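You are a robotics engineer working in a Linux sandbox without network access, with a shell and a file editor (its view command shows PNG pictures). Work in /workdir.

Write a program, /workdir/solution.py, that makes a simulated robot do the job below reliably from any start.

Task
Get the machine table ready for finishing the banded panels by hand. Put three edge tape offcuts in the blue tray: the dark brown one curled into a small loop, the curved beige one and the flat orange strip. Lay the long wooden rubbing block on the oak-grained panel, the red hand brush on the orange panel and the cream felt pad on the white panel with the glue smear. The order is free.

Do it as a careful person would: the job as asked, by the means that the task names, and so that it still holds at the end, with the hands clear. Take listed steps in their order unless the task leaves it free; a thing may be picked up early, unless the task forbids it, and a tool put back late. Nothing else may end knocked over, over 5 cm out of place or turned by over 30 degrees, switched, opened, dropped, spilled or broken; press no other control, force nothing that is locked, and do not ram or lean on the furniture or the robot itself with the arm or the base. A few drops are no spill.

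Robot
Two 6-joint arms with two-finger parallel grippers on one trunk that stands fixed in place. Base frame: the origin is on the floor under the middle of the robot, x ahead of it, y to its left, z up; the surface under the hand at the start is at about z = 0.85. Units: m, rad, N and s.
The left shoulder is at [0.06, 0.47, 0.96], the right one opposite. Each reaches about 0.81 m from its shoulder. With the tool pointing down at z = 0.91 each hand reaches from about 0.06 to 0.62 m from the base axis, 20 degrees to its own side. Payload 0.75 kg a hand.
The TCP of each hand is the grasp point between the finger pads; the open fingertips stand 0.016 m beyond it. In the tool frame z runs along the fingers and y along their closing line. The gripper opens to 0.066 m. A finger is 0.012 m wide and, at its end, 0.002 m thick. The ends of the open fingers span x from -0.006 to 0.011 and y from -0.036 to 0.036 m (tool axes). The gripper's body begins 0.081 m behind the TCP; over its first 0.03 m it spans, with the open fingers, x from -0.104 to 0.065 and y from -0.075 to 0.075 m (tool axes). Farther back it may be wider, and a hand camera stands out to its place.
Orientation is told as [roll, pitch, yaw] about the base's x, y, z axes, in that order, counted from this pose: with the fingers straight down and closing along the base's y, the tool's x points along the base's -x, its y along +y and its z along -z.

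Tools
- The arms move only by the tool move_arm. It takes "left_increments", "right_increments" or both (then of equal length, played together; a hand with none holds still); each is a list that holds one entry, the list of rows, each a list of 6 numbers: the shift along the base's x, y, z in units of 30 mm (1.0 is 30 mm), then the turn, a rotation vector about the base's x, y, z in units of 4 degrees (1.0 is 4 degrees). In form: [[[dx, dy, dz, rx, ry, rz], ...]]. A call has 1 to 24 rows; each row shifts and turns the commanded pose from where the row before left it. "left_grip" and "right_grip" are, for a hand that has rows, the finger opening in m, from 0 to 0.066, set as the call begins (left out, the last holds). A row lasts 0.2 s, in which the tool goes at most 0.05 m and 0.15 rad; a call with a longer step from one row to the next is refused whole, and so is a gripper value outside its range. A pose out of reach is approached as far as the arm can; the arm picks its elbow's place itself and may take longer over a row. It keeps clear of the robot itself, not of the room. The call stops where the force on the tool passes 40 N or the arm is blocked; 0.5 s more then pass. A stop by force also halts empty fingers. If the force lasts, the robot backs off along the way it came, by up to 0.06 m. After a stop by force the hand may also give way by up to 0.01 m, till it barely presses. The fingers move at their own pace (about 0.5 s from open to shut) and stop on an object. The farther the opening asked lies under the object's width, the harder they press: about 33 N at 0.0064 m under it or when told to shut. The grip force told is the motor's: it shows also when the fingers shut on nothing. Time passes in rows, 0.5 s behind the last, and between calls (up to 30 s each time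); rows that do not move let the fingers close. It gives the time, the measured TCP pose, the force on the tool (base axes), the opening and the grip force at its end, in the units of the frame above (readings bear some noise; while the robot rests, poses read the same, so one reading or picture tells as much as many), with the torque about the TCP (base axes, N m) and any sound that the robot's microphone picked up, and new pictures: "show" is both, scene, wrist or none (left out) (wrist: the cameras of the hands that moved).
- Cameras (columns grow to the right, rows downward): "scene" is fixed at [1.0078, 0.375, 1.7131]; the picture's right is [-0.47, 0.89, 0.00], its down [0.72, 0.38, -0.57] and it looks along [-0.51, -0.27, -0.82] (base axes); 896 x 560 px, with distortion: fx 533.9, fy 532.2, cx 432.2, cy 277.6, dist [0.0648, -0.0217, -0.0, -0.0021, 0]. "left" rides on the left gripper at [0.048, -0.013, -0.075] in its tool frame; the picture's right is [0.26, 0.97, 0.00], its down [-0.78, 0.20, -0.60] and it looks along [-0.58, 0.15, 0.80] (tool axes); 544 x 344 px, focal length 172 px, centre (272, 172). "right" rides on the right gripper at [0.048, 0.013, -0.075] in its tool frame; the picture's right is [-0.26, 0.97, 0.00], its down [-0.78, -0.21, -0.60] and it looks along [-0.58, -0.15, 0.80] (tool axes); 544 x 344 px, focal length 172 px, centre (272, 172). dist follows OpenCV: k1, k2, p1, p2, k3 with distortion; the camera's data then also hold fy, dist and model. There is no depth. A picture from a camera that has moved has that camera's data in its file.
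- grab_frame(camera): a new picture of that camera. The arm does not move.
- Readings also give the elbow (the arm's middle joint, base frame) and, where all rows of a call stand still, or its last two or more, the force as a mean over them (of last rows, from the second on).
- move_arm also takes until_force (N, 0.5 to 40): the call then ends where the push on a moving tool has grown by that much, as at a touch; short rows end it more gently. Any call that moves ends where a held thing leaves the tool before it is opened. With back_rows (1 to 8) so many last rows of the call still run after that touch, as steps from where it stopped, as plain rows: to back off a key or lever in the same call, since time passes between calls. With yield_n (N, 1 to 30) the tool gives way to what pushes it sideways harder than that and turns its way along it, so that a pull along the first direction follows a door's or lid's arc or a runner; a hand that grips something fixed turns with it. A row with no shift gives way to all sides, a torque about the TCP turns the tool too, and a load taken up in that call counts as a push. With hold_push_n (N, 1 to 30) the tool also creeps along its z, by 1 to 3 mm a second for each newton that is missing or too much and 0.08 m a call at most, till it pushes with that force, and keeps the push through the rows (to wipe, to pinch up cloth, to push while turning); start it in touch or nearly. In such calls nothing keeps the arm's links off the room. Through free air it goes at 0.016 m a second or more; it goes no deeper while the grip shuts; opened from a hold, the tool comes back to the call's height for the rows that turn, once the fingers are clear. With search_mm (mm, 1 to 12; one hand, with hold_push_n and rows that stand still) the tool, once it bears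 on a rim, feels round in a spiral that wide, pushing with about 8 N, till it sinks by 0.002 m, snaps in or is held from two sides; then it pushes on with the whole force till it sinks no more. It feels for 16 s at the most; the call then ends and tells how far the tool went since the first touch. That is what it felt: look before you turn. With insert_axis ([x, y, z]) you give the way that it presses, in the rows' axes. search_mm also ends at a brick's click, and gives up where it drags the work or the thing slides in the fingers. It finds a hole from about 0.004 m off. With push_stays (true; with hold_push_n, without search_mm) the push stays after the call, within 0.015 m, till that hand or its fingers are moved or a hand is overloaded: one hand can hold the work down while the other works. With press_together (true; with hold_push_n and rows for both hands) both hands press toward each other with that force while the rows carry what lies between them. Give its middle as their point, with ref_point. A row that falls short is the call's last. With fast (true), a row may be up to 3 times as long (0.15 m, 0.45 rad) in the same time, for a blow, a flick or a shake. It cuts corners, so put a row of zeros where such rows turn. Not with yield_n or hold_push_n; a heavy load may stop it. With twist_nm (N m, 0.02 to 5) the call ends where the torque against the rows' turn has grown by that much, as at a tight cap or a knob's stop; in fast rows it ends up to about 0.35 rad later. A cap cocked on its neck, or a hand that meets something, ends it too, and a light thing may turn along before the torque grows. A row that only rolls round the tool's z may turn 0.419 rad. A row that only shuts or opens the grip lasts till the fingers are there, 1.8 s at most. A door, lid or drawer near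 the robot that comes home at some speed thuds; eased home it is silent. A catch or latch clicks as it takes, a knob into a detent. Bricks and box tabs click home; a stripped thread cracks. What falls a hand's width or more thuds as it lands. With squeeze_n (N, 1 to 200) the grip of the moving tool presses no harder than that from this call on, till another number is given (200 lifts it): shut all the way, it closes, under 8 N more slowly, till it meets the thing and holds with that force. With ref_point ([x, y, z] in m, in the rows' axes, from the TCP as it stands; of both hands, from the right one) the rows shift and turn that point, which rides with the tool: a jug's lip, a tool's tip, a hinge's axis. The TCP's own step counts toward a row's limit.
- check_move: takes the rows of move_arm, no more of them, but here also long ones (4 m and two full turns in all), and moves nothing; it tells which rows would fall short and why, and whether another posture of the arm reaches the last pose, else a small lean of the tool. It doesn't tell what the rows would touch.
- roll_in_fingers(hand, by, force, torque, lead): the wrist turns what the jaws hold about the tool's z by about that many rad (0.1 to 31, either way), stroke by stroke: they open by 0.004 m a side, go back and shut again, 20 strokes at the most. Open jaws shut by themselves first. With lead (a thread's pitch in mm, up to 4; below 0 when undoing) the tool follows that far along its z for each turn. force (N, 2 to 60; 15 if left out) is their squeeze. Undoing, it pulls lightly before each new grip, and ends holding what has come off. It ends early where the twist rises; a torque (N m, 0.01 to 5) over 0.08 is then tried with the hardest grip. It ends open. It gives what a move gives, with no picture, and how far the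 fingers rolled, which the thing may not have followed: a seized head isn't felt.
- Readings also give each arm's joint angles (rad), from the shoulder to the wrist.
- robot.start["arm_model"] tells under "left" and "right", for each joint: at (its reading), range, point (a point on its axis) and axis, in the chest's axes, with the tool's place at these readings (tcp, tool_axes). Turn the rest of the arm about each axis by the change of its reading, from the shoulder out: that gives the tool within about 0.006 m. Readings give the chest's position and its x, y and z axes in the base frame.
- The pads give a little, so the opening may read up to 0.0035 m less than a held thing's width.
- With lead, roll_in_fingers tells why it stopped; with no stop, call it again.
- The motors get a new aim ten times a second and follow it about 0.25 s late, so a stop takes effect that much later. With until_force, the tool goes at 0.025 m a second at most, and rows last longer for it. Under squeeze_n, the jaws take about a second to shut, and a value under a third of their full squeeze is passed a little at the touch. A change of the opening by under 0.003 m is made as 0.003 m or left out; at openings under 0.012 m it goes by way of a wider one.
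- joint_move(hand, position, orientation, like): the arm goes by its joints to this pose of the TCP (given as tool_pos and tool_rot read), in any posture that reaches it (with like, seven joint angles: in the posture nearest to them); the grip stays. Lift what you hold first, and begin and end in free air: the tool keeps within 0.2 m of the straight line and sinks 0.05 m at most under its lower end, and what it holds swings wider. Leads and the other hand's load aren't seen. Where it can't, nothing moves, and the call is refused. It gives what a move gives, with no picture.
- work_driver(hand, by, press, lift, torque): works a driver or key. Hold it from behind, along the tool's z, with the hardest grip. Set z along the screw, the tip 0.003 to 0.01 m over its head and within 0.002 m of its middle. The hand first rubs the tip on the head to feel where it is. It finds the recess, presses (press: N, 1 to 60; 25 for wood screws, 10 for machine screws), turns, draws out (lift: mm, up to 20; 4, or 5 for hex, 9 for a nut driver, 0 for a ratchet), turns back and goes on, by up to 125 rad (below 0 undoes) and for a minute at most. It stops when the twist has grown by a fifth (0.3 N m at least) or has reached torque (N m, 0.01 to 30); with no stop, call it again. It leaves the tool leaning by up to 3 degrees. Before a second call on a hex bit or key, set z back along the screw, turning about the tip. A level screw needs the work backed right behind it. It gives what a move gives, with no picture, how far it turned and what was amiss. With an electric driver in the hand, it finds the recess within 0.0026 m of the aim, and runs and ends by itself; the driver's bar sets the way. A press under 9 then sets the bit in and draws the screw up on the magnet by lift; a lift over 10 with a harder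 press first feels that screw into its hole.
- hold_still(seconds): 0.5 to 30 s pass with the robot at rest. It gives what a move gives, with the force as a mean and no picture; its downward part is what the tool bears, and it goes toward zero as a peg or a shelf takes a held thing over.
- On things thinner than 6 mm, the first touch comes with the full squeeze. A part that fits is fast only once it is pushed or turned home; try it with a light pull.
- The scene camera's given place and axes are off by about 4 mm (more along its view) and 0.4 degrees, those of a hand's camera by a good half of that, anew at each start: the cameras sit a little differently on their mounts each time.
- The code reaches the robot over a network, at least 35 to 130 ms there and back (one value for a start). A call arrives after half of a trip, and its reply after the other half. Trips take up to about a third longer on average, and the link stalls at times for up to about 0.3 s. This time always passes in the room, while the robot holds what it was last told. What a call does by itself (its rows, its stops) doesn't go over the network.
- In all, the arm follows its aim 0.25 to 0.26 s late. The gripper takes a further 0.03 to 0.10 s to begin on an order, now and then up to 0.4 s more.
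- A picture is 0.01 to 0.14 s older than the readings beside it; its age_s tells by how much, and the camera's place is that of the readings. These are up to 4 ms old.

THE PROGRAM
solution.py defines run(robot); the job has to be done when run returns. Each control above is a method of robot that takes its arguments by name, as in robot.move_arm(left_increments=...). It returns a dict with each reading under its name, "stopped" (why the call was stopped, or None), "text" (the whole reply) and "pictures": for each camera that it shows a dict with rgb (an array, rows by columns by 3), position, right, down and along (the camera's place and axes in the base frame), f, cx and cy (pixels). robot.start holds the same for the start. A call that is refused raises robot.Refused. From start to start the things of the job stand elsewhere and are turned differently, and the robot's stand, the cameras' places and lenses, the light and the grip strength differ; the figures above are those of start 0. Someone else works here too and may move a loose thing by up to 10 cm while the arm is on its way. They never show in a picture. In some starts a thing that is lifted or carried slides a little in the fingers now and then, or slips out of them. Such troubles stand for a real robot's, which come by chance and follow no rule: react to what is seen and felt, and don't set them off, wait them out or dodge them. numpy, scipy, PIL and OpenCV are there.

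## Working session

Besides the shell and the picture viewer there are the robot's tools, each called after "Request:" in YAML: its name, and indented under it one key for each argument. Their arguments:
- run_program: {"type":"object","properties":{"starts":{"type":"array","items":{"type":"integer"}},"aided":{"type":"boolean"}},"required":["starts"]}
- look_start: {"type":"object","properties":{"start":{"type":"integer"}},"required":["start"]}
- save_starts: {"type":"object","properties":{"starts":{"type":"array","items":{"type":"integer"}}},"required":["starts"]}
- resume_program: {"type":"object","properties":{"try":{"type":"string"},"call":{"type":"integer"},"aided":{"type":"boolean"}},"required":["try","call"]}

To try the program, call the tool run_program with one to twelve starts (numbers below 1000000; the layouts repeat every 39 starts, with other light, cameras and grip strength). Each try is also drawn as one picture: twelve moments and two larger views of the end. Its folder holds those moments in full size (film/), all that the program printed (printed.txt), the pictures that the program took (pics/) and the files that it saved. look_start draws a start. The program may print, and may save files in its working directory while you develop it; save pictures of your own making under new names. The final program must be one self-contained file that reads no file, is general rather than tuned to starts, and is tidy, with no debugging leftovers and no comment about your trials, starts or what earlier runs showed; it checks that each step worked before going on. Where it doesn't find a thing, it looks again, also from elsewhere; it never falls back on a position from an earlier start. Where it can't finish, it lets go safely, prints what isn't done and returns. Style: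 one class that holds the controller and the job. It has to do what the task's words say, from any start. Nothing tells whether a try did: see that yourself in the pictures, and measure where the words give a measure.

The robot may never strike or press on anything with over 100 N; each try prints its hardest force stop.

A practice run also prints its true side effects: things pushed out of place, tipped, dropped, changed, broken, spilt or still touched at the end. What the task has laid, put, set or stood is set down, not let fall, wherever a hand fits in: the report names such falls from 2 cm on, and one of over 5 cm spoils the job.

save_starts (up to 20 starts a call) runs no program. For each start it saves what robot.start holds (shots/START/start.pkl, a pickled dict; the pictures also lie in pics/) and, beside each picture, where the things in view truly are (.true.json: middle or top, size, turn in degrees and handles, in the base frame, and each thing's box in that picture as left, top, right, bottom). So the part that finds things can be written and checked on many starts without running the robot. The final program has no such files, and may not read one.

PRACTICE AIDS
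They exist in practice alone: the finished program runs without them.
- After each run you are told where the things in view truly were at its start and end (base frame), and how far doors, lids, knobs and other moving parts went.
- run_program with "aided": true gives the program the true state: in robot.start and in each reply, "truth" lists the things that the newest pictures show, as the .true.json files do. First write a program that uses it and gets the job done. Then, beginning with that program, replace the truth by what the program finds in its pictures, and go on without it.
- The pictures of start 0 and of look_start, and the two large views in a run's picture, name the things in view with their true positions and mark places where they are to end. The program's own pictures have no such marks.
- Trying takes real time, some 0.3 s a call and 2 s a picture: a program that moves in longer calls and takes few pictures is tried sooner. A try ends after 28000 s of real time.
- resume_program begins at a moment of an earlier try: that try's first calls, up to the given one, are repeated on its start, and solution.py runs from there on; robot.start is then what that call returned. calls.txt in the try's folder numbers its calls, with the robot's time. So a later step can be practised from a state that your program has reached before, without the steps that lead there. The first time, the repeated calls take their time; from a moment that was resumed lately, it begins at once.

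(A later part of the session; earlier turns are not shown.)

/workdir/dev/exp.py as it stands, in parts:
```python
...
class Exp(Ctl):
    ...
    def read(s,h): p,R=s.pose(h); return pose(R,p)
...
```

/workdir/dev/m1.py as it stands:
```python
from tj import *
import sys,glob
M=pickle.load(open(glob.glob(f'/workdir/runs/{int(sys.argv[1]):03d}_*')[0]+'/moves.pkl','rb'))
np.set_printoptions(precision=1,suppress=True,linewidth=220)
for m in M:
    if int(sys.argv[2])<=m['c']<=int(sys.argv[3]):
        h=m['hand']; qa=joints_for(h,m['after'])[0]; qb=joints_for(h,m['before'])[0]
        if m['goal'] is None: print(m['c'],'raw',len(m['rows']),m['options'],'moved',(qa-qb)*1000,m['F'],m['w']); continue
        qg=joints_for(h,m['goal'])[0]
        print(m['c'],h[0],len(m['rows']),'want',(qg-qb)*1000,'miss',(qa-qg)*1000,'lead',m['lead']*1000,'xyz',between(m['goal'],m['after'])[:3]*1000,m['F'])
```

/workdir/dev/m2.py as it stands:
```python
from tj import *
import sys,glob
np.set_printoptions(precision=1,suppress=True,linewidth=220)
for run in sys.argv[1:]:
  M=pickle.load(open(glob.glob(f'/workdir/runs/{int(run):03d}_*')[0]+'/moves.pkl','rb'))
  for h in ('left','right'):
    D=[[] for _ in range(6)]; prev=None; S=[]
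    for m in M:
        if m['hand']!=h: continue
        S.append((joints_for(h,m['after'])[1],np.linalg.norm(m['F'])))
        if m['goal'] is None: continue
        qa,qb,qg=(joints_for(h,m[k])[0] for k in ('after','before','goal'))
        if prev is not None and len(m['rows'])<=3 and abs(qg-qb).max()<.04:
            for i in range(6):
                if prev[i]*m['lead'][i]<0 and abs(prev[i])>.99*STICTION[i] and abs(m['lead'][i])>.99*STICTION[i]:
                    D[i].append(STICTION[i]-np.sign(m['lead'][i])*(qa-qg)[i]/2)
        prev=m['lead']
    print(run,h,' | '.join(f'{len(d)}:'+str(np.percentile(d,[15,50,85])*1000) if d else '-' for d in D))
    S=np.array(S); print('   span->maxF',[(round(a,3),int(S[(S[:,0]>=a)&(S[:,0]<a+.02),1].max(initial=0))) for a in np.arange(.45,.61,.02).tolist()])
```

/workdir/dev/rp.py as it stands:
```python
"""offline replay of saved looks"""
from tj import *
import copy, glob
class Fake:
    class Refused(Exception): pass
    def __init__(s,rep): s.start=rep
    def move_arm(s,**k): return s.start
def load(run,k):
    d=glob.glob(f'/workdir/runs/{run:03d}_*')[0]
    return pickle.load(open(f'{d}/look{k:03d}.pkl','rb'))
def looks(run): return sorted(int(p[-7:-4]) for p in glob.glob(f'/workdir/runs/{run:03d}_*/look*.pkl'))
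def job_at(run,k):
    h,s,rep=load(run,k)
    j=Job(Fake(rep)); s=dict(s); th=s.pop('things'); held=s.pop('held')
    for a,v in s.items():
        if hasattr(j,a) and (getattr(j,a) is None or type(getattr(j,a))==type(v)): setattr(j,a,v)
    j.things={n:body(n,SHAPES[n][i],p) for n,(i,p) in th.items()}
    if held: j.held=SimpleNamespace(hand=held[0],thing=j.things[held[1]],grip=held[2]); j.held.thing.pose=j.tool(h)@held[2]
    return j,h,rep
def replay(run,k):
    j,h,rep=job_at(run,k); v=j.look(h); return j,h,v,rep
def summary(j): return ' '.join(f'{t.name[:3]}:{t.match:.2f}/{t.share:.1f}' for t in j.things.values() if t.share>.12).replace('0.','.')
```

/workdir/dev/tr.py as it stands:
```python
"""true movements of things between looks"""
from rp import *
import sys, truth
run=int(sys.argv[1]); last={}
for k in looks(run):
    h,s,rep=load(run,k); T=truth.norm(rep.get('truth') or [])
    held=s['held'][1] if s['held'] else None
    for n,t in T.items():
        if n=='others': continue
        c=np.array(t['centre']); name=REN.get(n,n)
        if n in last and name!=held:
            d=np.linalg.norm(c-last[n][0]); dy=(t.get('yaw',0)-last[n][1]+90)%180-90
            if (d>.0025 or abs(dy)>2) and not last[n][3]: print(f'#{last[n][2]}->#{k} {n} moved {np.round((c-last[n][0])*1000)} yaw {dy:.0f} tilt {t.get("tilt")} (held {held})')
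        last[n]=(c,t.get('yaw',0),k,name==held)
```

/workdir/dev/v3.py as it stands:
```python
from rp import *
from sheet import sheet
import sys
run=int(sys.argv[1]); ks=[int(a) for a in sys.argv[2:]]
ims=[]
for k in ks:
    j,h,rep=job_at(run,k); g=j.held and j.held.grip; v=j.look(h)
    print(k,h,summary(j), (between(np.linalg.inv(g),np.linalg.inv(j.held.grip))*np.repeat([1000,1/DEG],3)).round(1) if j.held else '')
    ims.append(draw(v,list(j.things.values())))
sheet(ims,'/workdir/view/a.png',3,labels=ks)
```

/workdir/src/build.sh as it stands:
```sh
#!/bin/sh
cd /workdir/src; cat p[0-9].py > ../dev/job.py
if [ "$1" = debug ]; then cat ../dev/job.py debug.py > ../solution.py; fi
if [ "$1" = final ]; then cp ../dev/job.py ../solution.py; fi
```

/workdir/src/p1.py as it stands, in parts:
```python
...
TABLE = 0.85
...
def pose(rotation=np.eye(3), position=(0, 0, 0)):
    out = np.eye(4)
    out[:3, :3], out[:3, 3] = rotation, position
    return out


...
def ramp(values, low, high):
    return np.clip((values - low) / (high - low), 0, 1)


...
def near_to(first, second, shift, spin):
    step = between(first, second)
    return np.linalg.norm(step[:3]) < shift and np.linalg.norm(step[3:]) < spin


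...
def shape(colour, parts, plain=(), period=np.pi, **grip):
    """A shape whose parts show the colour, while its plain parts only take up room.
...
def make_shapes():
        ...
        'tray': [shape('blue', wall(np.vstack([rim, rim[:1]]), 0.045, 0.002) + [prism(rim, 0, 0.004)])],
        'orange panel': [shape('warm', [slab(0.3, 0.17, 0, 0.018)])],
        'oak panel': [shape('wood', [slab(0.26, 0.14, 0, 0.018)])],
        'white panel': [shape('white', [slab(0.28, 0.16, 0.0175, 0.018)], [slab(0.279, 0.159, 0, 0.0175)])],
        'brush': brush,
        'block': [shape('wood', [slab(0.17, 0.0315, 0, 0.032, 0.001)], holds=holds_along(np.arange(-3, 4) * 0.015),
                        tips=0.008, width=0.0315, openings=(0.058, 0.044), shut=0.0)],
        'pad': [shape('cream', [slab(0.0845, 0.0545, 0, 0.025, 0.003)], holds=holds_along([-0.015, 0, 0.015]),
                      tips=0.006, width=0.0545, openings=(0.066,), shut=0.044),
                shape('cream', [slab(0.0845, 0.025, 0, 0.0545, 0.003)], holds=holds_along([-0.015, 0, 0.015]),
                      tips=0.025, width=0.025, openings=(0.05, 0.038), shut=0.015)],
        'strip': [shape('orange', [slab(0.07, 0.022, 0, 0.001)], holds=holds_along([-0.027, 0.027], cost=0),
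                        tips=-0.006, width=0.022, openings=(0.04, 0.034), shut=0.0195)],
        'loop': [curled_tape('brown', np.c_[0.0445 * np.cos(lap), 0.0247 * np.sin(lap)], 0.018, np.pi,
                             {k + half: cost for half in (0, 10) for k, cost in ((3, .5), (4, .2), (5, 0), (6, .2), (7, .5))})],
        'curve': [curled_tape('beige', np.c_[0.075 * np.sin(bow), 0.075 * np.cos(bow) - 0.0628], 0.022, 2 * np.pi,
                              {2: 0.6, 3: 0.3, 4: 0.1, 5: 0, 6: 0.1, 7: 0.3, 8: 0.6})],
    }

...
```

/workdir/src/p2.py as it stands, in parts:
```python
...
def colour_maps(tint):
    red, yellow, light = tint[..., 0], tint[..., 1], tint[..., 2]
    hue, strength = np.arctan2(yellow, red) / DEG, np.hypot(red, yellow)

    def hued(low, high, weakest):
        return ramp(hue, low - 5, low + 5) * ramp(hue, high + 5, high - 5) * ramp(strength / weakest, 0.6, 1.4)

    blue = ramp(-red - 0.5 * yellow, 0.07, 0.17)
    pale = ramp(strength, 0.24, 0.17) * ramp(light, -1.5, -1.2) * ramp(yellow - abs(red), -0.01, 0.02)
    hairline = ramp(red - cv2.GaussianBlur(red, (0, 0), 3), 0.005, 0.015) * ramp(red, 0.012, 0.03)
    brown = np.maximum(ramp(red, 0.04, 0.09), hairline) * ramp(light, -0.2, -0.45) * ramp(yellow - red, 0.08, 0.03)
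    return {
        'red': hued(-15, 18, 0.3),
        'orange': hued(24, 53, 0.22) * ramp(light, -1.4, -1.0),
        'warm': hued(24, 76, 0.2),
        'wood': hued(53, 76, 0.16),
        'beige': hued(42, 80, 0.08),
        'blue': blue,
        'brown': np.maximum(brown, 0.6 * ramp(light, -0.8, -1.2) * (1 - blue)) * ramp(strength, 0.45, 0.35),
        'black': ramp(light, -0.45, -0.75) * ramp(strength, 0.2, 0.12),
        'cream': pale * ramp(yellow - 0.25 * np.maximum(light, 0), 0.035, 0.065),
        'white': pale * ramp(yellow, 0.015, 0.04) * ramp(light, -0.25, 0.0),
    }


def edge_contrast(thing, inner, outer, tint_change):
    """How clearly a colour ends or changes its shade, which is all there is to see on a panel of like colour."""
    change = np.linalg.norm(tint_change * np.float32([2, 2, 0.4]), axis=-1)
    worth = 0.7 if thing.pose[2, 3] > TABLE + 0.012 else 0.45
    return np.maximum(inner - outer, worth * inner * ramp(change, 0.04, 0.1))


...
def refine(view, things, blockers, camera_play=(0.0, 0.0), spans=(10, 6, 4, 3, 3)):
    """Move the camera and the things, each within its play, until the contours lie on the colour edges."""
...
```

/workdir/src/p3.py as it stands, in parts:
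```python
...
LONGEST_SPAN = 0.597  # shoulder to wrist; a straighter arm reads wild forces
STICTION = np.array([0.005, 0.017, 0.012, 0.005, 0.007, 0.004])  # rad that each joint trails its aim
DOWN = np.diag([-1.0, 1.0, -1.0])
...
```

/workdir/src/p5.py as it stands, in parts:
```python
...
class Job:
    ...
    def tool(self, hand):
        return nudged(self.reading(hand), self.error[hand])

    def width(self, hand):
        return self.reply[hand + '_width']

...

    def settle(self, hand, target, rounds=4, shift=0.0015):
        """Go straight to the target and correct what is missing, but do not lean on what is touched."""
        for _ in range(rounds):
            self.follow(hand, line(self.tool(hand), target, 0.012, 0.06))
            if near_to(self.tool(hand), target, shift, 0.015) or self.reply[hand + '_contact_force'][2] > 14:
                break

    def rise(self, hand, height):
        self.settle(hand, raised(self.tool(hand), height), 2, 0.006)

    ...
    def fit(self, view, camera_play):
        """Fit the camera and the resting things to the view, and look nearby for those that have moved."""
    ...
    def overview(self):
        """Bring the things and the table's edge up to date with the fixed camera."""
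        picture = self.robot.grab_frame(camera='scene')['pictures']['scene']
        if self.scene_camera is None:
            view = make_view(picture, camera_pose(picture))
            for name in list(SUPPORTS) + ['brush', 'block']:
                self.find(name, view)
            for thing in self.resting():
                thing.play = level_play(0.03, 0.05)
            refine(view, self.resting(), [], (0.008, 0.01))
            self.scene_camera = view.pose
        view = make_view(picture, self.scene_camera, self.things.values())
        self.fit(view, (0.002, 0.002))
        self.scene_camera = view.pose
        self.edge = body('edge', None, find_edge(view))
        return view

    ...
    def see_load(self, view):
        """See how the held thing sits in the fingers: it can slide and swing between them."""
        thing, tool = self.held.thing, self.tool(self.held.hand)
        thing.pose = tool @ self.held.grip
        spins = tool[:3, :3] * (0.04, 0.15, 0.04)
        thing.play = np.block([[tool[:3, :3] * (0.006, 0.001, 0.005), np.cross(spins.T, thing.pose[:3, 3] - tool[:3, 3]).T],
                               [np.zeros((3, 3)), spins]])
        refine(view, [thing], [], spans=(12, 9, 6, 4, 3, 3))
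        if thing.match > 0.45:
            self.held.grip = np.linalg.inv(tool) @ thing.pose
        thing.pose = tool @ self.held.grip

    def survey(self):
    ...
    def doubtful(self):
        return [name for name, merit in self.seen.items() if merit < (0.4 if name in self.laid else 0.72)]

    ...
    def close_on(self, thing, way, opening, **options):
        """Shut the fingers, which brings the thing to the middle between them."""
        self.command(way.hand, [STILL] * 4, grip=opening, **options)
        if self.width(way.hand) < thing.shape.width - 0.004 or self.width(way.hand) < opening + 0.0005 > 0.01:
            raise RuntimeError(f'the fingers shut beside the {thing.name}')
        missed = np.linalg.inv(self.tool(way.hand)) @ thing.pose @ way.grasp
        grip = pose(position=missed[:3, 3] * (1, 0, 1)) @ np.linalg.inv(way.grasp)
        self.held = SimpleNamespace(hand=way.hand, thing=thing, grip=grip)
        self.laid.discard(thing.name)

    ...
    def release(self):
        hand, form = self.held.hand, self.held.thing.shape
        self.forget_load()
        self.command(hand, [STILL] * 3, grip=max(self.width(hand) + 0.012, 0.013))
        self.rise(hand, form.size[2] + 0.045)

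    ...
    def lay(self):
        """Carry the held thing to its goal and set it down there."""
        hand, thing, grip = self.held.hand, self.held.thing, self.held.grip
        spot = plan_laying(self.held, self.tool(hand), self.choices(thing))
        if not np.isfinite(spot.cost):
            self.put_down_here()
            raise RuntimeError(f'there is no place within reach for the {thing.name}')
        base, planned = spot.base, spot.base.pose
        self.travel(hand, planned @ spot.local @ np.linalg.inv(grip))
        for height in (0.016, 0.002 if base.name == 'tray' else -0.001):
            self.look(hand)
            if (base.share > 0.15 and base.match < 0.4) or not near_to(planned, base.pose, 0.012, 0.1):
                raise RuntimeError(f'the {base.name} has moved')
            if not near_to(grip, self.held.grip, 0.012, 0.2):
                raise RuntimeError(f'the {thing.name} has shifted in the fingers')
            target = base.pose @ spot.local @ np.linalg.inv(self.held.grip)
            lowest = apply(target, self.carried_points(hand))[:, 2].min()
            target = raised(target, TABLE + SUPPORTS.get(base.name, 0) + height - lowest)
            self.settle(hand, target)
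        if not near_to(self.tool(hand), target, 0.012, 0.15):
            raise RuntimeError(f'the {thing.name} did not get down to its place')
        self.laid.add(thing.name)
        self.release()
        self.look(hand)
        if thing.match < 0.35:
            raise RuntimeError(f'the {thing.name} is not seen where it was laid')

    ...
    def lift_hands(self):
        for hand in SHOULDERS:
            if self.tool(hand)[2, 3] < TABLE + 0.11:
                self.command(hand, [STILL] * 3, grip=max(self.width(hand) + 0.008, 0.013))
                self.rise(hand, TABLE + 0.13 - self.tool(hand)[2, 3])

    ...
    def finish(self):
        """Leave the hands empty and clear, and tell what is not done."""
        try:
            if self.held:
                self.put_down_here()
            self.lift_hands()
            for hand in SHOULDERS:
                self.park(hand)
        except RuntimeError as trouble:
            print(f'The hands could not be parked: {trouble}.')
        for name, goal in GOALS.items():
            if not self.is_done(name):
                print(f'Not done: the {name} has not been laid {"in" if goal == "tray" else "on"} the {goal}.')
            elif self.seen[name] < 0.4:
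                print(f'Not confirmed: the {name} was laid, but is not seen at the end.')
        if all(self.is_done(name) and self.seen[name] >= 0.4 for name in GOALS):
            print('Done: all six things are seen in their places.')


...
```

View /workdir/view/a.png

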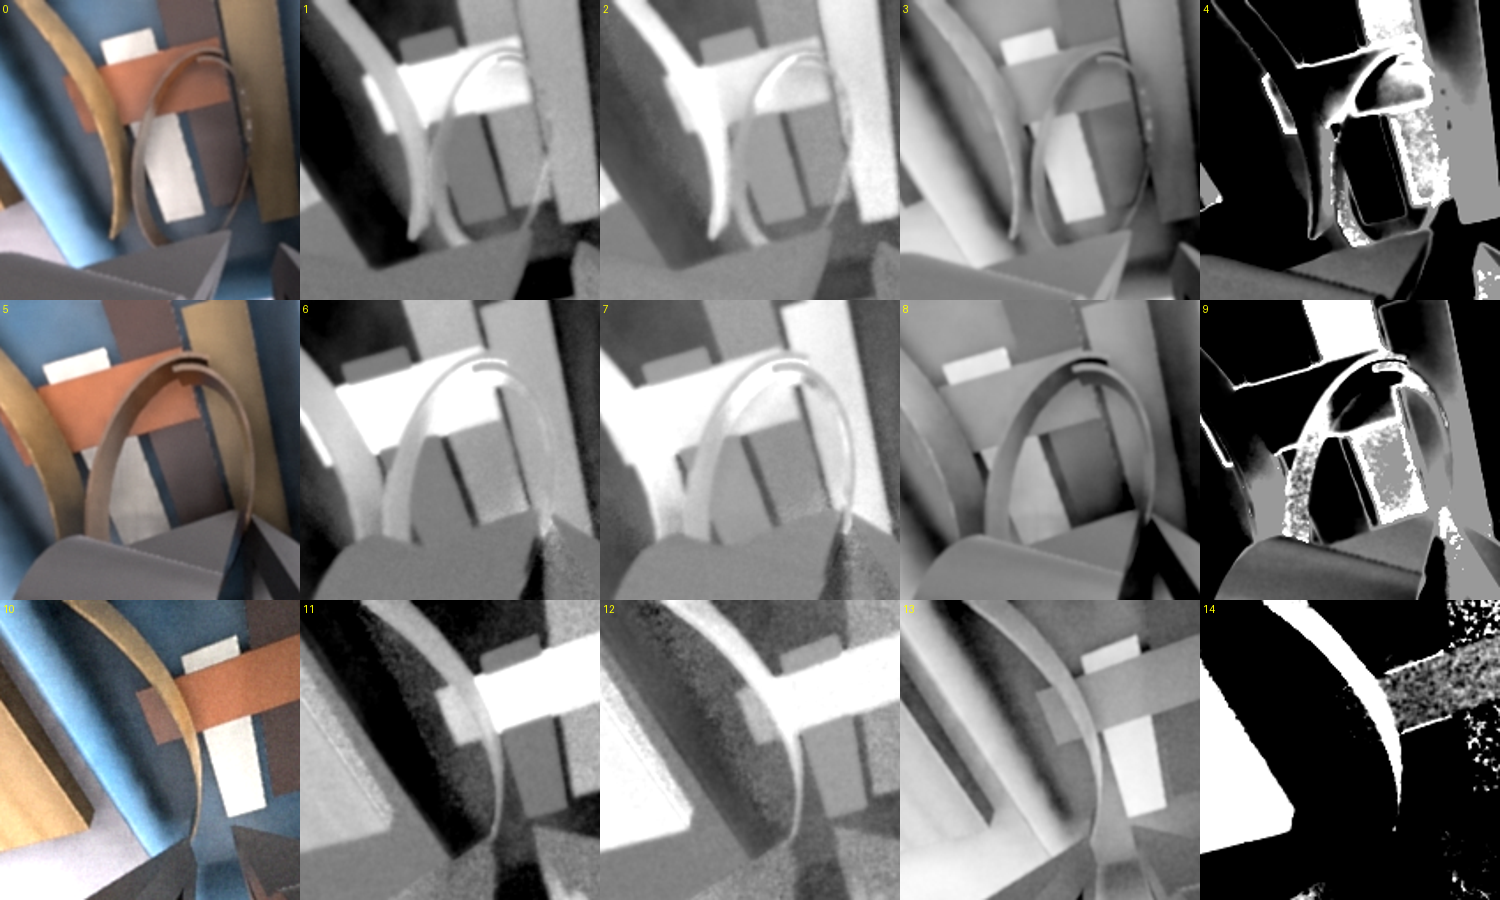

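```bash
cd /workdir/src; python3 - <<'E'
s=open('p2.py').read()
s=s.replace("ramp(yellow - red, 0.08, 0.03)","ramp(yellow - red, 0.11, 0.06)").replace("thing.pose[2, 3] > TABLE + 0.012","thing.pose[2, 3] > TABLE + 0.003")
s=s.replace("which is all there is to see on a panel of like colour","which is all there is to see on a ground of like colour")
open('p2.py','w').write(s)
s=open('p3.py').read()
s=s.replace("[0.005, 0.017, 0.012, 0.005, 0.007, 0.004]","[0.003, 0.014, 0.007, 0.0025, 0.004, 0.002]")
s=s.replace("""    limits = ramp(span, 0.565, 0.592), ramp(joints[..., 2], 2.3, 2.6), ramp(abs(joints[..., 3]), 0.3, 1.5), \\
        ramp(joints[..., 4], 2.0, 2.13), ramp(joints[..., 4], 0.5, 0.25), ramp(abs(joints[..., 5]), 2.3, 2.9)
    return np.where(np.max(limits, axis=0) < 1, 1.5 * np.sum(np.square(limits), axis=0), np.inf)
""","""    elbow, forearm, wrist, roll = np.moveaxis(joints, -1, 0)[2:]
    limits = np.array([ramp(span, 0.52, 0.592), ramp(elbow, 2.3, 2.6), ramp(abs(forearm), 0.3, 1.5),
                       ramp(wrist, 2.0, 2.13), ramp(wrist, 0.5, 0.25), ramp(abs(roll), 2.3, 2.9)])
    return np.where(limits.max(axis=0) < 1, 1.5 * (np.sum(limits ** 2, axis=0) + limits[0] ** 2), np.inf)
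""")
open('p3.py','w').write(s)
s=open('p1.py').read()
s=s.replace("shut=0.044)","shut=0.047)").replace("shut=0.015)","shut=0.02)")
open('p1.py','w').write(s)
s=open('p5.py').read()
s=s.replace("""        if self.width(way.hand) < thing.shape.width - 0.004 or self.width(way.hand) < opening + 0.0005 > 0.01:
            raise RuntimeError(f'the fingers shut beside the {thing.name}')
""","""        width, force = self.width(way.hand), self.reply[way.hand + '_finger_force']
        if (width < opening + 0.0006 and force < 0.8) if opening else width < thing.shape.width - 0.004:
            raise RuntimeError(f'the fingers shut beside the {thing.name}')
""")
s=s.replace("grip=max(self.width(hand) + 0.012, 0.013))\n        self.rise(hand, form","grip=max(self.width(hand), form.width) + 0.012)\n        self.rise(hand, form")
s=s.replace("grip=max(self.width(hand) + 0.008, 0.013))","grip=self.width(hand) + 0.016)")
s=s.replace("""        thing.pose = tool @ self.held.grip
        spins =""","""        thing.pose, thing.play = tool @ self.held.grip, np.zeros((6, 6))
        refine(view, [thing], [], spans=(3,))
        unmoved = thing.match
        spins =""")
s=s.replace("""        if thing.match > 0.45:
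            self.held.grip = np.linalg.inv(tool) @ thing.pose
        thing.pose = tool @ self.held.grip
""","""        if thing.match > max(0.5, unmoved + 0.12):
            self.held.grip = np.linalg.inv(tool) @ thing.pose
        thing.pose, thing.match = tool @ self.held.grip, max(thing.match, unmoved)
""")
s=s.replace("""        self.fit(view, (0.002, 0.002))
        self.scene_camera = view.pose
""","""        self.fit(view, (0.0, 0.0))
""")
s=s.replace("rounds=4, shift=0.0015):","rounds=4, shift=0.002):").replace("near_to(self.tool(hand), target, shift, 0.015)","near_to(self.tool(hand), target, shift, 0.02)")
s=s.replace("if thing.match < 0.35:\n            raise RuntimeError(f'the {thing.name} is not seen where","if thing.match < 0.3:\n            raise RuntimeError(f'the {thing.name} is not seen where")
s=s.replace("(0.4 if name in self.laid else 0.72)","(0.35 if name in self.laid else 0.72)").replace("self.seen[name] < 0.4:","self.seen[name] < 0.35:").replace("self.seen[name] >= 0.4 for","self.seen[name] >= 0.35 for")
open('p5.py','w').write(s)
s=open('debug.py').read()
s=s.replace("shift=0.0015","shift=0.002")
open('debug.py','w').write(s)
E
./build.sh debug; cd ../dev; export OMP_NUM_THREADS=1 OPENBLAS_NUM_THREADS=1; python3 v3.py 13 90 99 100 101 105 106 107 108 
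```

```text
90 right whi:.95/.4 str:1.00/.4 [ 0.3 -0.5 -0.7 -0.2 15.5  0.5]
99 right tra:.96/.1 oak:.97/.3 blo:1.00/.2 str:1.00/1.0 cur:.87/.4 [0. 0. 0. 0. 0. 0.]
100 right tra:.93/.2 str:1.00/.7 cur:.97/.4 [0. 0. 0. 0. 0. 0.]
101 right tra:1.00/.2 oak:.99/.4 str:.97/.9 cur:.54/.8 
105 left tra:.72/.2 loo:.83/.5 [0. 0. 0. 0. 0. 0.]
106 left tra:.94/.3 pad:.70/.2 str:1.00/.5 loo:.88/.5 cur:.62/.4 [0. 0. 0. 0. 0. 0.]
107 left tra:1.00/.2 str:.94/.5 loo:.73/.6 cur:.77/.4 [ -2.6  -1.2  -1.4  -0.3 -12.8   1.5]
108 left tra:.98/.3 str:.93/.7 loo:.50/.9 cur:.85/.7 
```

Request:
run_program:
  starts: [1,27,5]
  aided: true

```text
start 1: the program ran to its end; ended at 605 s after 404 calls; force stops 0; side effects: offcut was dropped, not set down; tape offcut was let fall 8 cm into its place; picture: runs/014_start1/film.png
truly, at the start (base frame, m): curled dark offcut middle [0.402, 0.125, 0.859], turned -129.0 degrees; blue offcut tray middle [0.46, -0.04, 0.872], turned 90.0 degrees; curled tape offcut middle [0.291, -0.02, 0.861], turned -156.0 degrees; wooden rubbing block middle [0.42, -0.26, 0.866], turned 0.0 degrees; oak drawer panel middle [0.63, -0.14, 0.859], turned 90.0 degrees; hand brush middle [0.386, 0.368, 0.889], turned -26.0 degrees; orange shelf panel middle [0.716, 0.169, 0.859], turned 35.0 degrees; hard felt pad middle [0.285, -0.178, 0.862], turned 124.0 degrees; white door panel middle [0.47, -0.39, 0.859], turned 0.0 degrees; tape offcut middle [0.476, -0.177, 0.85], turned -79.0 degrees; tape offcut middle [0.421, -0.027, 0.854], turned 90.0 degrees; tape offcut middle [0.446, -0.039, 0.854], turned 90.0 degrees; tape offcut middle [0.473, -0.031, 0.854], turned 90.0 degrees; part label middle [0.63, -0.14, 0.868], turned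 90.0 degrees; tool drawer middle [0.362, -0.247, 0.677], slid to 0.0 (shut 0.0, open 0.34); spares drawer middle [0.362, 0.213, 0.677], slid to 0.0 (shut 0.0, open 0.34)
truly, at the end (base frame, m): curled dark offcut middle [0.478, -0.008, 0.864], turned -68.0 degrees; blue offcut tray middle [0.46, -0.04, 0.872], turned 90.0 degrees; curled tape offcut middle [0.419, -0.066, 0.866], turned -107.0 degrees; wooden rubbing block middle [0.629, -0.16, 0.884], turned 53.0 degrees; oak drawer panel middle [0.63, -0.14, 0.859], turned 90.0 degrees; hand brush middle [0.702, 0.167, 0.907], turned 4.0 degrees; orange shelf panel middle [0.716, 0.169, 0.859], turned 35.0 degrees; hard felt pad middle [0.28, -0.172, 0.862], turned 122.0 degrees; white door panel middle [0.47, -0.39, 0.859], turned 0.0 degrees; tape offcut middle [0.21, -0.296, 0.761], turned -180.0 degrees; glue pot lid middle [0.62, 0.49, 0.976], turned to -0.0 degrees (shut 0.0, open 105.0); pressure roller middle [0.63, 0.358, 0.884], turned to 0.0 degrees (shut 0.0, open 360.0); ring spanner middle [0.433, 0.723, 0.854], turned -155.0 degrees; glue roller middle [0.686, 0.372, 0.884], turned to 0.0 degrees (shut 0.0, open 360.0); tool drawer middle [0.362, -0.247, 0.677], slid to 0.0 (shut 0.0, open 0.34); spares drawer middle [0.362, 0.213, 0.677], slid to 0.0 (shut 0.0, open 0.34)
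truly, parts that move: tool drawer slides from 0 (shut) to 340 (open) mm: 0 at the start, 0 to 0 on the way, 0 at the end; spares drawer slides from 0 (shut) to 340 (open) mm: 0 at the start, 0 to 0 on the way, 0 at the end; glue pot lid turns from 0 (shut) to 105 (open) degrees: -0 at the start, -0 to -0 on the way, -0 at the end; pressure roller turns from 0 (shut) to 360 (open) degrees: 0 at the start, 0 to 0 on the way, 0 at the end; glue roller turns from 0 (shut) to 360 (open) degrees: 0 at the start, 0 to 0 on the way, 0 at the end; main switch turns from 0 (shut) to 60 (open) degrees: 60 at the start, 60 to 60 on the way, 60 at the end
Trying again: the pad is not where it was seen.
Trying again: stopped in row 3 (right hand): the held thing left the tool; the commanded pose is now the measured one.
Trying again: stopped in row 2 (right hand): the held thing left the tool; the commanded pose is now the measured one.
Trying again: the pad is not where it was seen.
Trying again: stopped in row 1 (right hand): the held thing left the tool; the commanded pose is now the measured one.
Trying again: stopped in row 2 (right hand): the held thing left the tool; the commanded pose is now the measured one.
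Trying again: the pad is not where it was seen.
Trying again: stopped in row 4 (right hand): the held thing left the tool; the commanded pose is now the measured one.
Trying again: stopped in row 2 (right hand): the held thing left the tool; the commanded pose is now the measured one.
Trying again: the strip is not where it was seen.
Trying again: the curve has shifted in the fingers.
Trying again: the curve has shifted in the fingers.
Trying again: the curve has shifted in the fingers.
Trying again: the curve has shifted in the fingers.
Trying again: the curve has shifted in the fingers.
Trying again: stopped in row 3 (right hand): the held thing left the tool; the commanded pose is now the measured one.
Trying again: the pad is not where it was seen.
Trying again: the pad is not where it was seen.
Trying again: the strip is out of reach.
Trying again: the strip is out of reach.
Trying again: the strip is out of reach.
Trying again: the strip is out of reach.
Trying again: the strip is out of reach.
Trying again: the strip is out of reach.
Trying again: the strip is out of reach.
Trying again: the strip is out of reach.
Trying again: the strip is out of reach.
Trying again: the strip is out of reach.
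Not done: the pad has not been laid on the white panel.
Not done: the strip has not been laid in the tray.

start 27: the program ran to its end; ended at 576 s after 374 calls; force stops 0; side effects: none; picture: runs/014_start27/film.png
truly, at the start (base frame, m): curled dark offcut middle [0.38, 0.16, 0.859], turned -8.0 degrees; blue offcut tray middle [0.482, -0.09, 0.872], turned 90.0 degrees; curled tape offcut middle [0.267, -0.082, 0.861], turned 26.0 degrees; wooden rubbing block middle [0.415, -0.305, 0.866], turned 3.0 degrees; oak drawer panel middle [0.652, -0.19, 0.859], turned 90.0 degrees; hand brush middle [0.479, 0.169, 0.889], turned 94.0 degrees; orange shelf panel middle [0.754, 0.136, 0.859], turned 145.0 degrees; hard felt pad middle [0.374, -0.128, 0.862], turned -86.0 degrees; white door panel middle [0.536, -0.452, 0.859], turned 171.0 degrees; tape offcut middle [0.533, -0.241, 0.85], turned 119.0 degrees; tape offcut middle [0.443, -0.077, 0.854], turned 90.0 degrees; tape offcut middle [0.468, -0.089, 0.854], turned 90.0 degrees; tape offcut middle [0.495, -0.081, 0.854], turned 90.0 degrees; spares drawer middle [0.362, 0.163, 0.677], slid to 0.0 (shut 0.0, open 0.34); part label middle [0.652, -0.19, 0.868], turned 90.0 degrees
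truly, at the end (base frame, m): curled dark offcut middle [0.505, -0.061, 0.864], turned -78.0 degrees; blue offcut tray middle [0.488, -0.087, 0.872], turned 92.0 degrees; curled tape offcut middle [0.444, -0.093, 0.866], turned -97.0 degrees; wooden rubbing block middle [0.654, -0.202, 0.884], turned 52.0 degrees; oak drawer panel middle [0.652, -0.19, 0.859], turned 90.0 degrees; hand brush middle [0.754, 0.127, 0.907], turned 153.0 degrees; orange shelf panel middle [0.754, 0.136, 0.859], turned 145.0 degrees; hard felt pad middle [0.372, -0.127, 0.862], turned -88.0 degrees; white door panel middle [0.536, -0.452, 0.859], turned 171.0 degrees; tape offcut middle [0.505, -0.103, 0.855], turned 174.0 degrees; glue pot lid middle [0.62, 0.44, 0.976], turned to -0.0 degrees (shut 0.0, open 105.0); ring spanner middle [0.433, 0.673, 0.854], turned -155.0 degrees; pressure roller middle [0.63, 0.308, 0.884], turned to 0.0 degrees (shut 0.0, open 360.0); tape offcut middle [0.446, -0.076, 0.854], turned 91.0 degrees; tape offcut middle [0.471, -0.087, 0.854], turned 91.0 degrees; tool drawer middle [0.362, -0.297, 0.677], slid to 0.0 (shut 0.0, open 0.34)
truly, parts that move: spares drawer slides from 0 (shut) to 340 (open) mm: 0 at the start, 0 to 0 on the way, 0 at the end; glue pot lid turns from 0 (shut) to 105 (open) degrees: -0 at the start, -0 to -0 on the way, -0 at the end; pressure roller turns from 0 (shut) to 360 (open) degrees: 0 at the start, 0 to 0 on the way, 0 at the end; tool drawer slides from 0 (shut) to 340 (open) mm: 0 at the start, 0 to 0 on the way, 0 at the end; glue roller turns from 0 (shut) to 360 (open) degrees: 0 at the start, 0 to 0 on the way, 0 at the end; wing screw turns from 0 (shut) to 180 (open) degrees: 0 at the start, 0 to 0 on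 the way, 0 at the end
Trying again: stopped in row 2 (right hand): the held thing left the tool; the commanded pose is now the measured one.
Trying again: stopped in row 3 (right hand): the held thing left the tool; the commanded pose is now the measured one.
Trying again: stopped in row 3 (right hand): the held thing left the tool; the commanded pose is now the measured one.
Trying again: stopped in row 3 (right hand): the held thing left the tool; the commanded pose is now the measured one.
Trying again: stopped in row 3 (right hand): the held thing left the tool; the commanded pose is now the measured one.
Trying again: stopped in row 3 (right hand): the held thing left the tool; the commanded pose is now the measured one.
Trying again: stopped in row 3 (right hand): the held thing left the tool; the commanded pose is now the measured one.
Trying again: stopped in row 2 (right hand): the held thing left the tool; the commanded pose is now the measured one.
Trying again: the curve has shifted in the fingers.
Trying again: the curve has shifted in the fingers.
Trying again: stopped in row 3 (right hand): the held thing left the tool; the commanded pose is now the measured one.
Trying again: stopped in row 2 (right hand): the held thing left the tool; the commanded pose is now the measured one.
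Trying again: stopped in row 2 (right hand): the held thing left the tool; the commanded pose is now the measured one.
Trying again: stopped in row 3 (right hand): the held thing left the tool; the commanded pose is now the measured one.
Not done: the pad has not been laid on the white panel.

start 5: the program ran to its end; ended at 717 s after 406 calls; force stops 0; side effects: panel orange was pushed out of place; picture: runs/014_start5/film.png
truly, at the start (base frame, m): curled dark offcut middle [0.434, 0.148, 0.859], turned -175.0 degrees; blue offcut tray middle [0.51, -0.09, 0.872], turned 90.0 degrees; curled tape offcut middle [0.279, -0.016, 0.861], turned -22.0 degrees; wooden rubbing block middle [0.511, -0.292, 0.866], turned 171.0 degrees; oak drawer panel middle [0.68, -0.19, 0.859], turned 90.0 degrees; hand brush middle [0.411, 0.233, 0.889], turned 3.0 degrees; orange shelf panel middle [0.733, 0.149, 0.859], turned -174.0 degrees; hard felt pad middle [0.309, -0.286, 0.862], turned 96.0 degrees; white door panel middle [0.547, -0.478, 0.859], turned 9.0 degrees; tape offcut middle [0.55, -0.211, 0.85], turned -167.0 degrees; tape offcut middle [0.471, -0.077, 0.854], turned 90.0 degrees; tape offcut middle [0.496, -0.089, 0.854], turned 90.0 degrees; tape offcut middle [0.523, -0.081, 0.854], turned 90.0 degrees; part label middle [0.68, -0.19, 0.868], turned 90.0 degrees; tool drawer middle [0.362, -0.297, 0.677], slid to 0.0 (shut 0.0, open 0.34); spares drawer middle [0.362, 0.163, 0.677], slid to 0.0 (shut 0.0, open 0.34)
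truly, at the end (base frame, m): curled dark offcut middle [0.528, -0.057, 0.864], turned 116.0 degrees; blue offcut tray middle [0.51, -0.09, 0.872], turned 90.0 degrees; curled tape offcut middle [0.473, -0.111, 0.866], turned -105.0 degrees; wooden rubbing block middle [0.699, -0.213, 0.884], turned -132.0 degrees; oak drawer panel middle [0.702, -0.183, 0.859], turned 85.0 degrees; hand brush middle [0.697, 0.117, 0.868], turned -1.0 degrees; orange shelf panel middle [1.008, 0.117, 0.859], turned -177.0 degrees; hard felt pad middle [0.534, -0.48, 0.88], turned 62.0 degrees; white door panel middle [0.547, -0.478, 0.859], turned 9.0 degrees; tape offcut middle [0.514, -0.128, 0.855], turned -2.0 degrees; glue pot lid middle [0.62, 0.44, 0.976], turned to -0.0 degrees (shut 0.0, open 105.0); ring spanner middle [0.433, 0.673, 0.854], turned -155.0 degrees; pressure roller middle [0.63, 0.308, 0.884], turned to 0.0 degrees (shut 0.0, open 360.0); tape offcut middle [0.471, -0.077, 0.854], turned 90.0 degrees; glue roller middle [0.686, 0.322, 0.884], turned to 0.0 degrees (shut 0.0, open 360.0); tape offcut middle [0.499, -0.087, 0.855], turned 84.0 degrees
truly, parts that move: tool drawer slides from 0 (shut) to 340 (open) mm: 0 at the start, 0 to 0 on the way, 0 at the end; spares drawer slides from 0 (shut) to 340 (open) mm: 0 at the start, 0 to 0 on the way, 0 at the end; glue pot lid turns from 0 (shut) to 105 (open) degrees: -0 at the start, -0 to -0 on the way, -0 at the end; pressure roller turns from 0 (shut) to 360 (open) degrees: 0 at the start, 0 to 0 on the way, 0 at the end; glue roller turns from 0 (shut) to 360 (open) degrees: 0 at the start, 0 to 0 on the way, 0 at the end; wing screw turns from 0 (shut) to 180 (open) degrees: 0 at the start, 0 to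 0 on the way, 0 at the end; pinch roller turns from 0 (shut) to 360 (open) degrees: -0.3 at the start, -0.3 to -0.3 on the way, -0.3 at the end; tape feed roller turns from 0 (shut) to 360 (open) degrees: 0 at the start, 0 to 0 on the way, 0 at the end
Trying again: the orange panel has moved.
Trying again: the orange panel has moved.
Trying again: the orange panel has moved.
Trying again: the orange panel has moved.
Trying again: the brush is not seen where it was laid.
Trying again: the block has moved.
Trying again: the oak panel has moved.
Trying again: stopped in row 2 (right hand): the held thing left the tool; the commanded pose is now the measured one.
Trying again: stopped in row 2 (right hand): the held thing left the tool; the commanded pose is now the measured one.
Trying again: stopped in row 1 (right hand): the held thing left the tool; the commanded pose is now the measured one.
Trying again: stopped in row 2 (right hand): the held thing left the tool; the commanded pose is now the measured one.
Trying again: stopped in row 2 (right hand): the held thing left the tool; the commanded pose is now the measured one.
Trying again: stopped in row 2 (right hand): the held thing left the tool; the commanded pose is now the measured one.
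Trying again: stopped in row 1 (right hand): the held thing left the tool; the commanded pose is now the measured one.
Not confirmed: the brush was laid, but is not seen at the end.
```

```bash
cd /workdir; tail -qn1 runs/014_start*/log.txt; awk '/PLAN pad/{n++} n>=1&&n<=2' runs/014_start27/log.txt | cut -c1-200 | head -40; cd dev; sed -i "s#glob.glob(f'/workdir/runs/{run:03d}_\*')\[0\]#rundir(run)#; s#f'/workdir/runs/{run:03d}_\*/look\*.pkl'#rundir(run)+'/look*.pkl'#" rp.py; cat >> tj.py <<'E'
import glob
def rundir(run):
    a,_,b=str(run).partition(':'); return glob.glob(f'/workdir/runs/{int(a):03d}_start{b or "*"}')[0]
E
sed -i "s/run=int(sys.argv\[1\])/run=sys.argv[1]/" v3.py tr.py; sed -i "s#glob.glob(f'/workdir/runs/{int(sys.argv\[1\]):03d}_\*')\[0\]#rundir(sys.argv[1])#" m1.py;  sed -i "s#glob.glob(f'/workdir/runs/{int(run):03d}_\*')\[0\]#rundir(run)#" m2.py; python3 m2.py 14:1 14:27 14:5
```

```text
real time 1089 cpu 84
real time 954 cpu 57
real time 1258 cpu 124
PLAN pad c62 cost 6.9 (6.4) right at [1.1 0.0] tilt 15 open 0.066 
  #18 c65 r t102 z0.978 err[-6.0 -0.5 3.8][4.3 3.8 -6.3] d10.1 tra:.95/.9 oak:1.00/.2 loo:.99/1.0 cur:.95/.9 pad:.94/1.0
    settle x2 miss[0.3 -0.2 -1.6][0.3 0.1 0.0] F[-9.3, -8.5, 0.9]
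  #19 c68 r t106 z0.906 err[-4.5 -1.2 4.3][4.0 3.6 -7.8] d1.7 tra:.85/.7 loo:1.00/1.0 cur:.94/.3 pad:.98/1.0
    settle x1 miss[-0.7 -0.5 0.4][-0.3 0.2 0.1] F[2.8, 3.5, 6.7]
    closed 0.0471 0.0
RECOVER c 70 stopped in row 2 (right hand): the held thing left the tool; the commanded pose is now the measured one stopped in row 2 (right hand): the held thing left the tool; the commanded pose 
SURVEY
  #20 c76 scene edge 0.2230 0.0 tra:.94/1.0 ora:.92/1.0 oak:.98/.9 whi:1.00/1.0 bru:.97/1.0 blo:.99/1.0 str:1.00/.8 loo:.94/1.0 cur:.93/1.0 pad:.62/1.0
  #21 c77 l t120 z1.072 err[-6.2 2.4 -1.8][1.4 -0.7 -1.0] d1.9 tra:.29/.2 ora:.89/.9 oak:.96/.1 bru:.94/1.0 loo:1.00/1.0 cur:.98/1.0 pad:.63/.5
  #22 c78 r t121 z1.077 err[3.6 0.3 7.5][7.2 1.1 -4.4] d8.9 tra:.98/.8 ora:.97/.5 oak:.97/.8 whi:.86/1.0 bru:.93/.7 blo:.93/1.0 str:.99/1.0 loo:.99/1.0 cur:1.00/.8 pad:.84/1.0
  #23 c79 scene edge 0.2230 0.0 tra:.94/1.0 ora:.92/1.0 oak:.97/.9 whi:1.00/1.0 bru:.97/1.0 blo:.99/1.0 str:1.00/.8 loo:.93/1.0 cur:.93/1.0 pad:.61/1.0
PLAN pad c79 cost 3.1 (2.7) right at [4.6 0.0] tilt -10 open 0.066 
    find block near  False 
  #24 c82 r t128 z0.966 err[-8.3 -0.4 -1.7][3.7 2.6 -5.9] d15.1 tra:.95/.8 oak:.99/.2 blo:.48/.4 str:1.00/.9 loo:.99/1.0 cur:.97/.4 pad:.94/1.0
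    settle x1 miss[-0.4 -0.2 1.7][-0.0 -0.1 -0.0] F[2.7, 5.3, 5.7]
  #25 c84 r t131 z0.906 err[-8.8 -0.5 -1.9][3.7 2.5 -7.2] d0.6 tra:.91/.7 str:.97/.4 loo:.95/1.0 cur:.99/.2 pad:.97/1.0
    settle x2 miss[-0.6 0.1 -0.7][-0.2 -0.2 0.3] F[-11.1, -16.1, -1.1]
    closed 0.0459 5.9
RECOVER c 87 stopped in row 3 (right hand): the held thing left the tool; the commanded pose is now the measured one stopped in row 3 (right hand): the held thing left the tool; the commanded pose 
SURVEY
  #26 c93 scene edge 0.2230 0.0 tra:.95/1.0 ora:.92/1.0 oak:.97/.9 whi:1.00/1.0 bru:.97/1.0 blo:.99/1.0 str:1.00/.8 loo:.95/1.0 cur:.93/1.0 pad:.62/1.0
  #27 c94 l t147 z1.072 err[-5.9 2.1 -1.9][1.4 -0.7 -1.0] d0.4 tra:.22/.2 ora:.89/.9 oak:.96/.1 bru:.95/1.0 loo:1.00/1.0 cur:.98/1.0 pad:.65/.5
  #28 c95 r t148 z1.082 err[2.5 0.6 6.7][7.2 0.9 -4.4] d14.3 tra:.99/.8 ora:.98/.5 oak:.98/.8 whi:.87/.9<8> bru:.94/.7 blo:.93/1.0 str:1.00/1.0 loo:.95/1.0 cur:1.00/.7 pad:.92/1.0
  #29 c96 scene edge 0.2230 0.0 tra:.96/1.0 ora:.92/1.0 oak:.97/.9 whi:1.00/1.0 bru:.97/1.0 blo:.99/1.0 str:1.00/.8 loo:.95/1.0 cur:.93/1.0 pad:.61/1.0
14:1 left 14:[1.3 2.1 3. ] | 6:[13.8 19.3 25.2] | 10:[ 7.7  9.2 12.6] | 14:[0.9 2.3 4.3] | 13:[2.8 5.1 6.4] | 16:[-0.2  3.3  5.8]
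   span->maxF [(0.45, 8), (0.47, 19), (0.49, 23), (0.51, 13), (0.53, 28), (0.55, 31), (0.57, 22), (0.59, 0)]
14:1 right 32:[2.1 3.7 4.2] | 19:[17.1 18.9 21.1] | 44:[5.2 7.  9.6] | 31:[1.  2.6 4.4] | 36:[2.4 4.9 7.4] | 27:[1.8 3.6 6. ]
   span->maxF [(0.45, 15), (0.47, 18), (0.49, 6), (0.51, 25), (0.53, 25), (0.55, 28), (0.57, 27), (0.59, 0)]
14:27 left 9:[0.3 1.9 2.9] | 5:[14.7 19.7 20.7] | 10:[ 7.3  8.7 12.5] | 11:[-0.1  2.7  4.7] | 11:[2.6 4.2 7.3] | 10:[-1.5  1.8  4. ]
   span->maxF [(0.45, 0), (0.47, 0), (0.49, 0), (0.51, 0), (0.53, 0), (0.55, 35), (0.57, 36), (0.59, 30)]
14:27 right 18:[1.8 2.9 3.9] | 18:[10.4 12.6 19.1] | 31:[ 7.4  9.6 11.2] | 22:[1.1 2.6 4.5] | 20:[2.5 5.7 6.9] | 42:[0.5 3.  5.1]
   span->maxF [(0.45, 18), (0.47, 20), (0.49, 21), (0.51, 23), (0.53, 26), (0.55, 31), (0.57, 0), (0.59, 0)]
14:5 left 17:[1.9 2.9 4. ] | 11:[12.8 20.  23.5] | 14:[ 4.   7.7 12. ] | 26:[0.8 2.9 6.1] | 14:[0.5 3.7 6.2] | 21:[0.8 2.  4.4]
   span->maxF [(0.45, 0), (0.47, 15), (0.49, 0), (0.51, 25), (0.53, 25), (0.55, 27), (0.57, 38), (0.59, 33)]
14:5 right 16:[2.2 2.8 4.4] | 11:[11.7 16.7 18.6] | 30:[6.1 8.2 9.8] | 22:[0.5 2.4 5.3] | 27:[1.5 3.9 5.9] | 31:[1.  3.6 6.9]
   span->maxF [(0.45, 0), (0.47, 0), (0.49, 19), (0.51, 25), (0.53, 26), (0.55, 27), (0.57, 0), (0.59, 0)]
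```

```bash
cd /workdir; grep -n "closed\|RECOVER\|PLAN" runs/014_start1/log.txt | cut -c1-150 | sed -n 5,32p;  awk '/PLAN strip/{n++} n>=1&&n<=2' runs/014_start1/log.txt | cut -c1-200 | head -34
```

```text
44:PLAN pad c67 cost 0.6 (0.1) right at [-3.3 0.0] tilt -0 open 0.066 
47:RECOVER c 70 None the pad is not where it was seen
53:PLAN pad c76 cost 0.6 (0.1) right at [-3.3 0.0] tilt -0 open 0.066 
58:    closed 0.0483 3.1
59:RECOVER c 85 stopped in row 3 (right hand): the held thing left the tool; the commanded pose is now the measured one stopped in row 3 (right hand):
65:PLAN pad c93 cost 0.6 (0.1) right at [-3.3 0.0] tilt -0 open 0.066 
70:    closed 0.0461 8.1
71:RECOVER c 101 stopped in row 2 (right hand): the held thing left the tool; the commanded pose is now the measured one stopped in row 2 (right hand)
78:PLAN pad c109 cost 0.6 (0.1) right at [-3.3 0.0] tilt -0 open 0.066 
81:RECOVER c 112 None the pad is not where it was seen
88:PLAN pad c118 cost 0.6 (0.1) right at [-3.3 0.0] tilt -0 open 0.066 
95:    closed 0.047 5.1
96:RECOVER c 129 stopped in row 1 (right hand): the held thing left the tool; the commanded pose is now the measured one stopped in row 1 (right hand)
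103:PLAN pad c137 cost 0.6 (0.1) right at [-3.3 0.0] tilt -0 open 0.066 
108:    closed 0.048 4.0
109:RECOVER c 146 stopped in row 2 (right hand): the held thing left the tool; the commanded pose is now the measured one stopped in row 2 (right hand
115:PLAN pad c154 cost 0.6 (0.1) right at [-3.3 0.0] tilt -0 open 0.066 
118:RECOVER c 157 None the pad is not where it was seen
124:PLAN pad c163 cost 0.6 (0.1) right at [-3.3 0.0] tilt -0 open 0.066 
129:    closed 0.048 3.0
130:RECOVER c 171 stopped in row 4 (right hand): the held thing left the tool; the commanded pose is now the measured one stopped in row 4 (right hand
136:PLAN pad c179 cost 0.6 (0.1) right at [-3.3 0.0] tilt -0 open 0.066 
144:    closed 0.0483 3.7
145:RECOVER c 191 stopped in row 2 (right hand): the held thing left the tool; the commanded pose is now the measured one stopped in row 2 (right hand
152:PLAN pad c199 cost 0.6 (0.1) right at [-3.3 0.0] tilt -0 open 0.066 
153:PLAN strip c199 cost 1.7 (0.2) right at [-19.3 0.0] tilt -0 open 0.04 [('[413.0 -206.3]', 180), ('[233.7 -296.0]', 180)]
158:    closed 0.0219 5.7
171:PLAN pad c220 cost 0.6 (0.1) right at [-3.3 0.0] tilt -0 open 0.066 
PLAN strip c199 cost 1.7 (0.2) right at [-19.3 0.0] tilt -0 open 0.04 [('[413.0 -206.3]', 180), ('[233.7 -296.0]', 180)]
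  #72 c202 r t331 z0.971 err[-1.3 0.8 -0.6][-1.9 -1.0 0.9] d4.9 tra:.92/.5 oak:.99/.2 whi:.98/.3 blo:.93/.4 pad:.85/1.0 str:1.00/1.0
    settle x2 miss[-0.4 -0.2 0.3][0.3 -0.1 0.1] F[-15.3, -8.8, -1.3]
  #73 c205 r t335 z0.883 err[-1.5 0.9 -0.9][-1.9 -0.9 1.6] d0.4 whi:1.00/.3 pad:.77/.3 str:1.00/1.0
    settle x1 miss[1.2 0.1 0.6][-0.1 -0.2 0.2] F[2.5, 1.1, 5.7]
    closed 0.0219 5.7
  #74 c210 r t344 z0.865 err[-1.1 -2.0 -2.2][-2.1 -1.3 2.1] d3.3 dgrip[1.4 0.1 0.1][0.1 -0.6 0.1] w0.0219 oak:.98/.2 blo:.93/.3 str:.98/.7
      load true tilt 2 z [0.85, 0.852] | mine tilt 2 z 0.848 0.850
  #75 c212 r t349 z0.870 err[7.5 -6.1 3.2][-2.4 0.4 1.9] d11.0 dgrip[18.7 -0.0 0.1][-0.1 -0.5 -0.0] w0.0219 whi:.66/.4 pad:.00/.2 str:1.00/.6
      load true tilt 1 z [0.85, 0.852] | mine tilt 3 z 0.853 0.856
  #76 c214 r t352 z0.873 err[12.7 -3.4 5.7][-2.1 0.7 2.5] d6.4 dgrip[0.0 0.0 0.0][0.0 0.0 0.0] w0.0219 whi:.84/.5 str:1.00/.6<11>
      load true tilt 1 z [0.85, 0.852] | mine tilt 3 z 0.855 0.859
  #77 c216 r t354 z0.870 err[13.7 -3.5 6.0][-2.3 0.5 2.6] d1.1 dgrip[-1.6 0.1 -2.1][0.3 -3.6 0.1] w0.0221 whi:.68/.5 str:.97/.6<11>
      load true tilt 7 z [0.847, 0.852] | mine tilt 3 z 0.855 0.860
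    find strip near  False 
  #78 c219 r t357 z0.912 err[12.3 -6.2 5.1][-1.9 0.5 2.3] d3.1 oak:.85/.2 whi:.91/.6 pad:.00/.2 str:.16/1.0<23>
    find strip near  False 
  #79 c220 scene edge 0.2210 -0.2 tra:.99/1.0 ora:.91/1.0 oak:.95/1.0 whi:.98/1.0 bru:.95/1.0 blo:.96/1.0 pad:.95/1.0 str:.00/1.0 loo:.97/1.0 cur:.88/1.0
PLAN pad c220 cost 0.6 (0.1) right at [-3.3 0.0] tilt -0 open 0.066 
PLAN strip c220 cost 0.7 (0.1) right at [25.9 0.0] tilt 15 open 0.04 
    find pad near  False 
    find strip near  False 
  #80 c223 r t363 z0.978 err[10.7 -4.7 4.4][-0.8 -0.6 2.0] d2.3 oak:.93/.3 whi:.94/.6 blo:.69/.1 pad:.14/.7 str:.06/1.0<23> cur:.84/.7
RECOVER c 223 None the strip is not where it was seen
SURVEY
    find strip near  False 
  #81 c227 scene edge 0.2210 -0.2 tra:.99/1.0 ora:.91/1.0 oak:.98/1.0 whi:.99/1.0 bru:.95/1.0 blo:.96/1.0 pad:.96/1.0 str:.00/1.0 loo:.96/1.0 cur:.87/1.0
  #82 c228 l t373 z1.083 err[-5.1 -1.1 5.2][-3.7 -0.1 2.7] d0.5 tra:.93/.4 ora:.90/.8 oak:.99/.2 bru:.98/1.0 pad:.92/1.0 str:.00/.5<23> loo:.97/1.0 cur:.99/1.0
  #83 c229 r t374 z1.070 err[4.8 -4.2 -1.6][-2.6 0.6 1.1] d8.4 tra:.71/.4 ora:.95/.3 oak:.98/.8 whi:.97/.9 bru:.95/.4 blo:.94/1.0 pad:.60/1.0 cur:.97/1.0
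    find strip   False 
    find strip   True [497.9 856.3 0.0][0.0 0.0 14.0] 0.77
    find strip near  False 
  #84 c230 scene edge 0.2220 -0.2 tra:.99/1.0 ora:.90/1.0 oak:.98/1.0 whi:.99/1.0 bru:.95/1.0 blo:.96/1.0 pad:.96/1.0 str:.00/1.0 loo:.98/1.0 cur:.88/1.0
PLAN pad c230 cost 0.6 (0.1) right at [-3.3 0.0] tilt -0 open 0.066 
```

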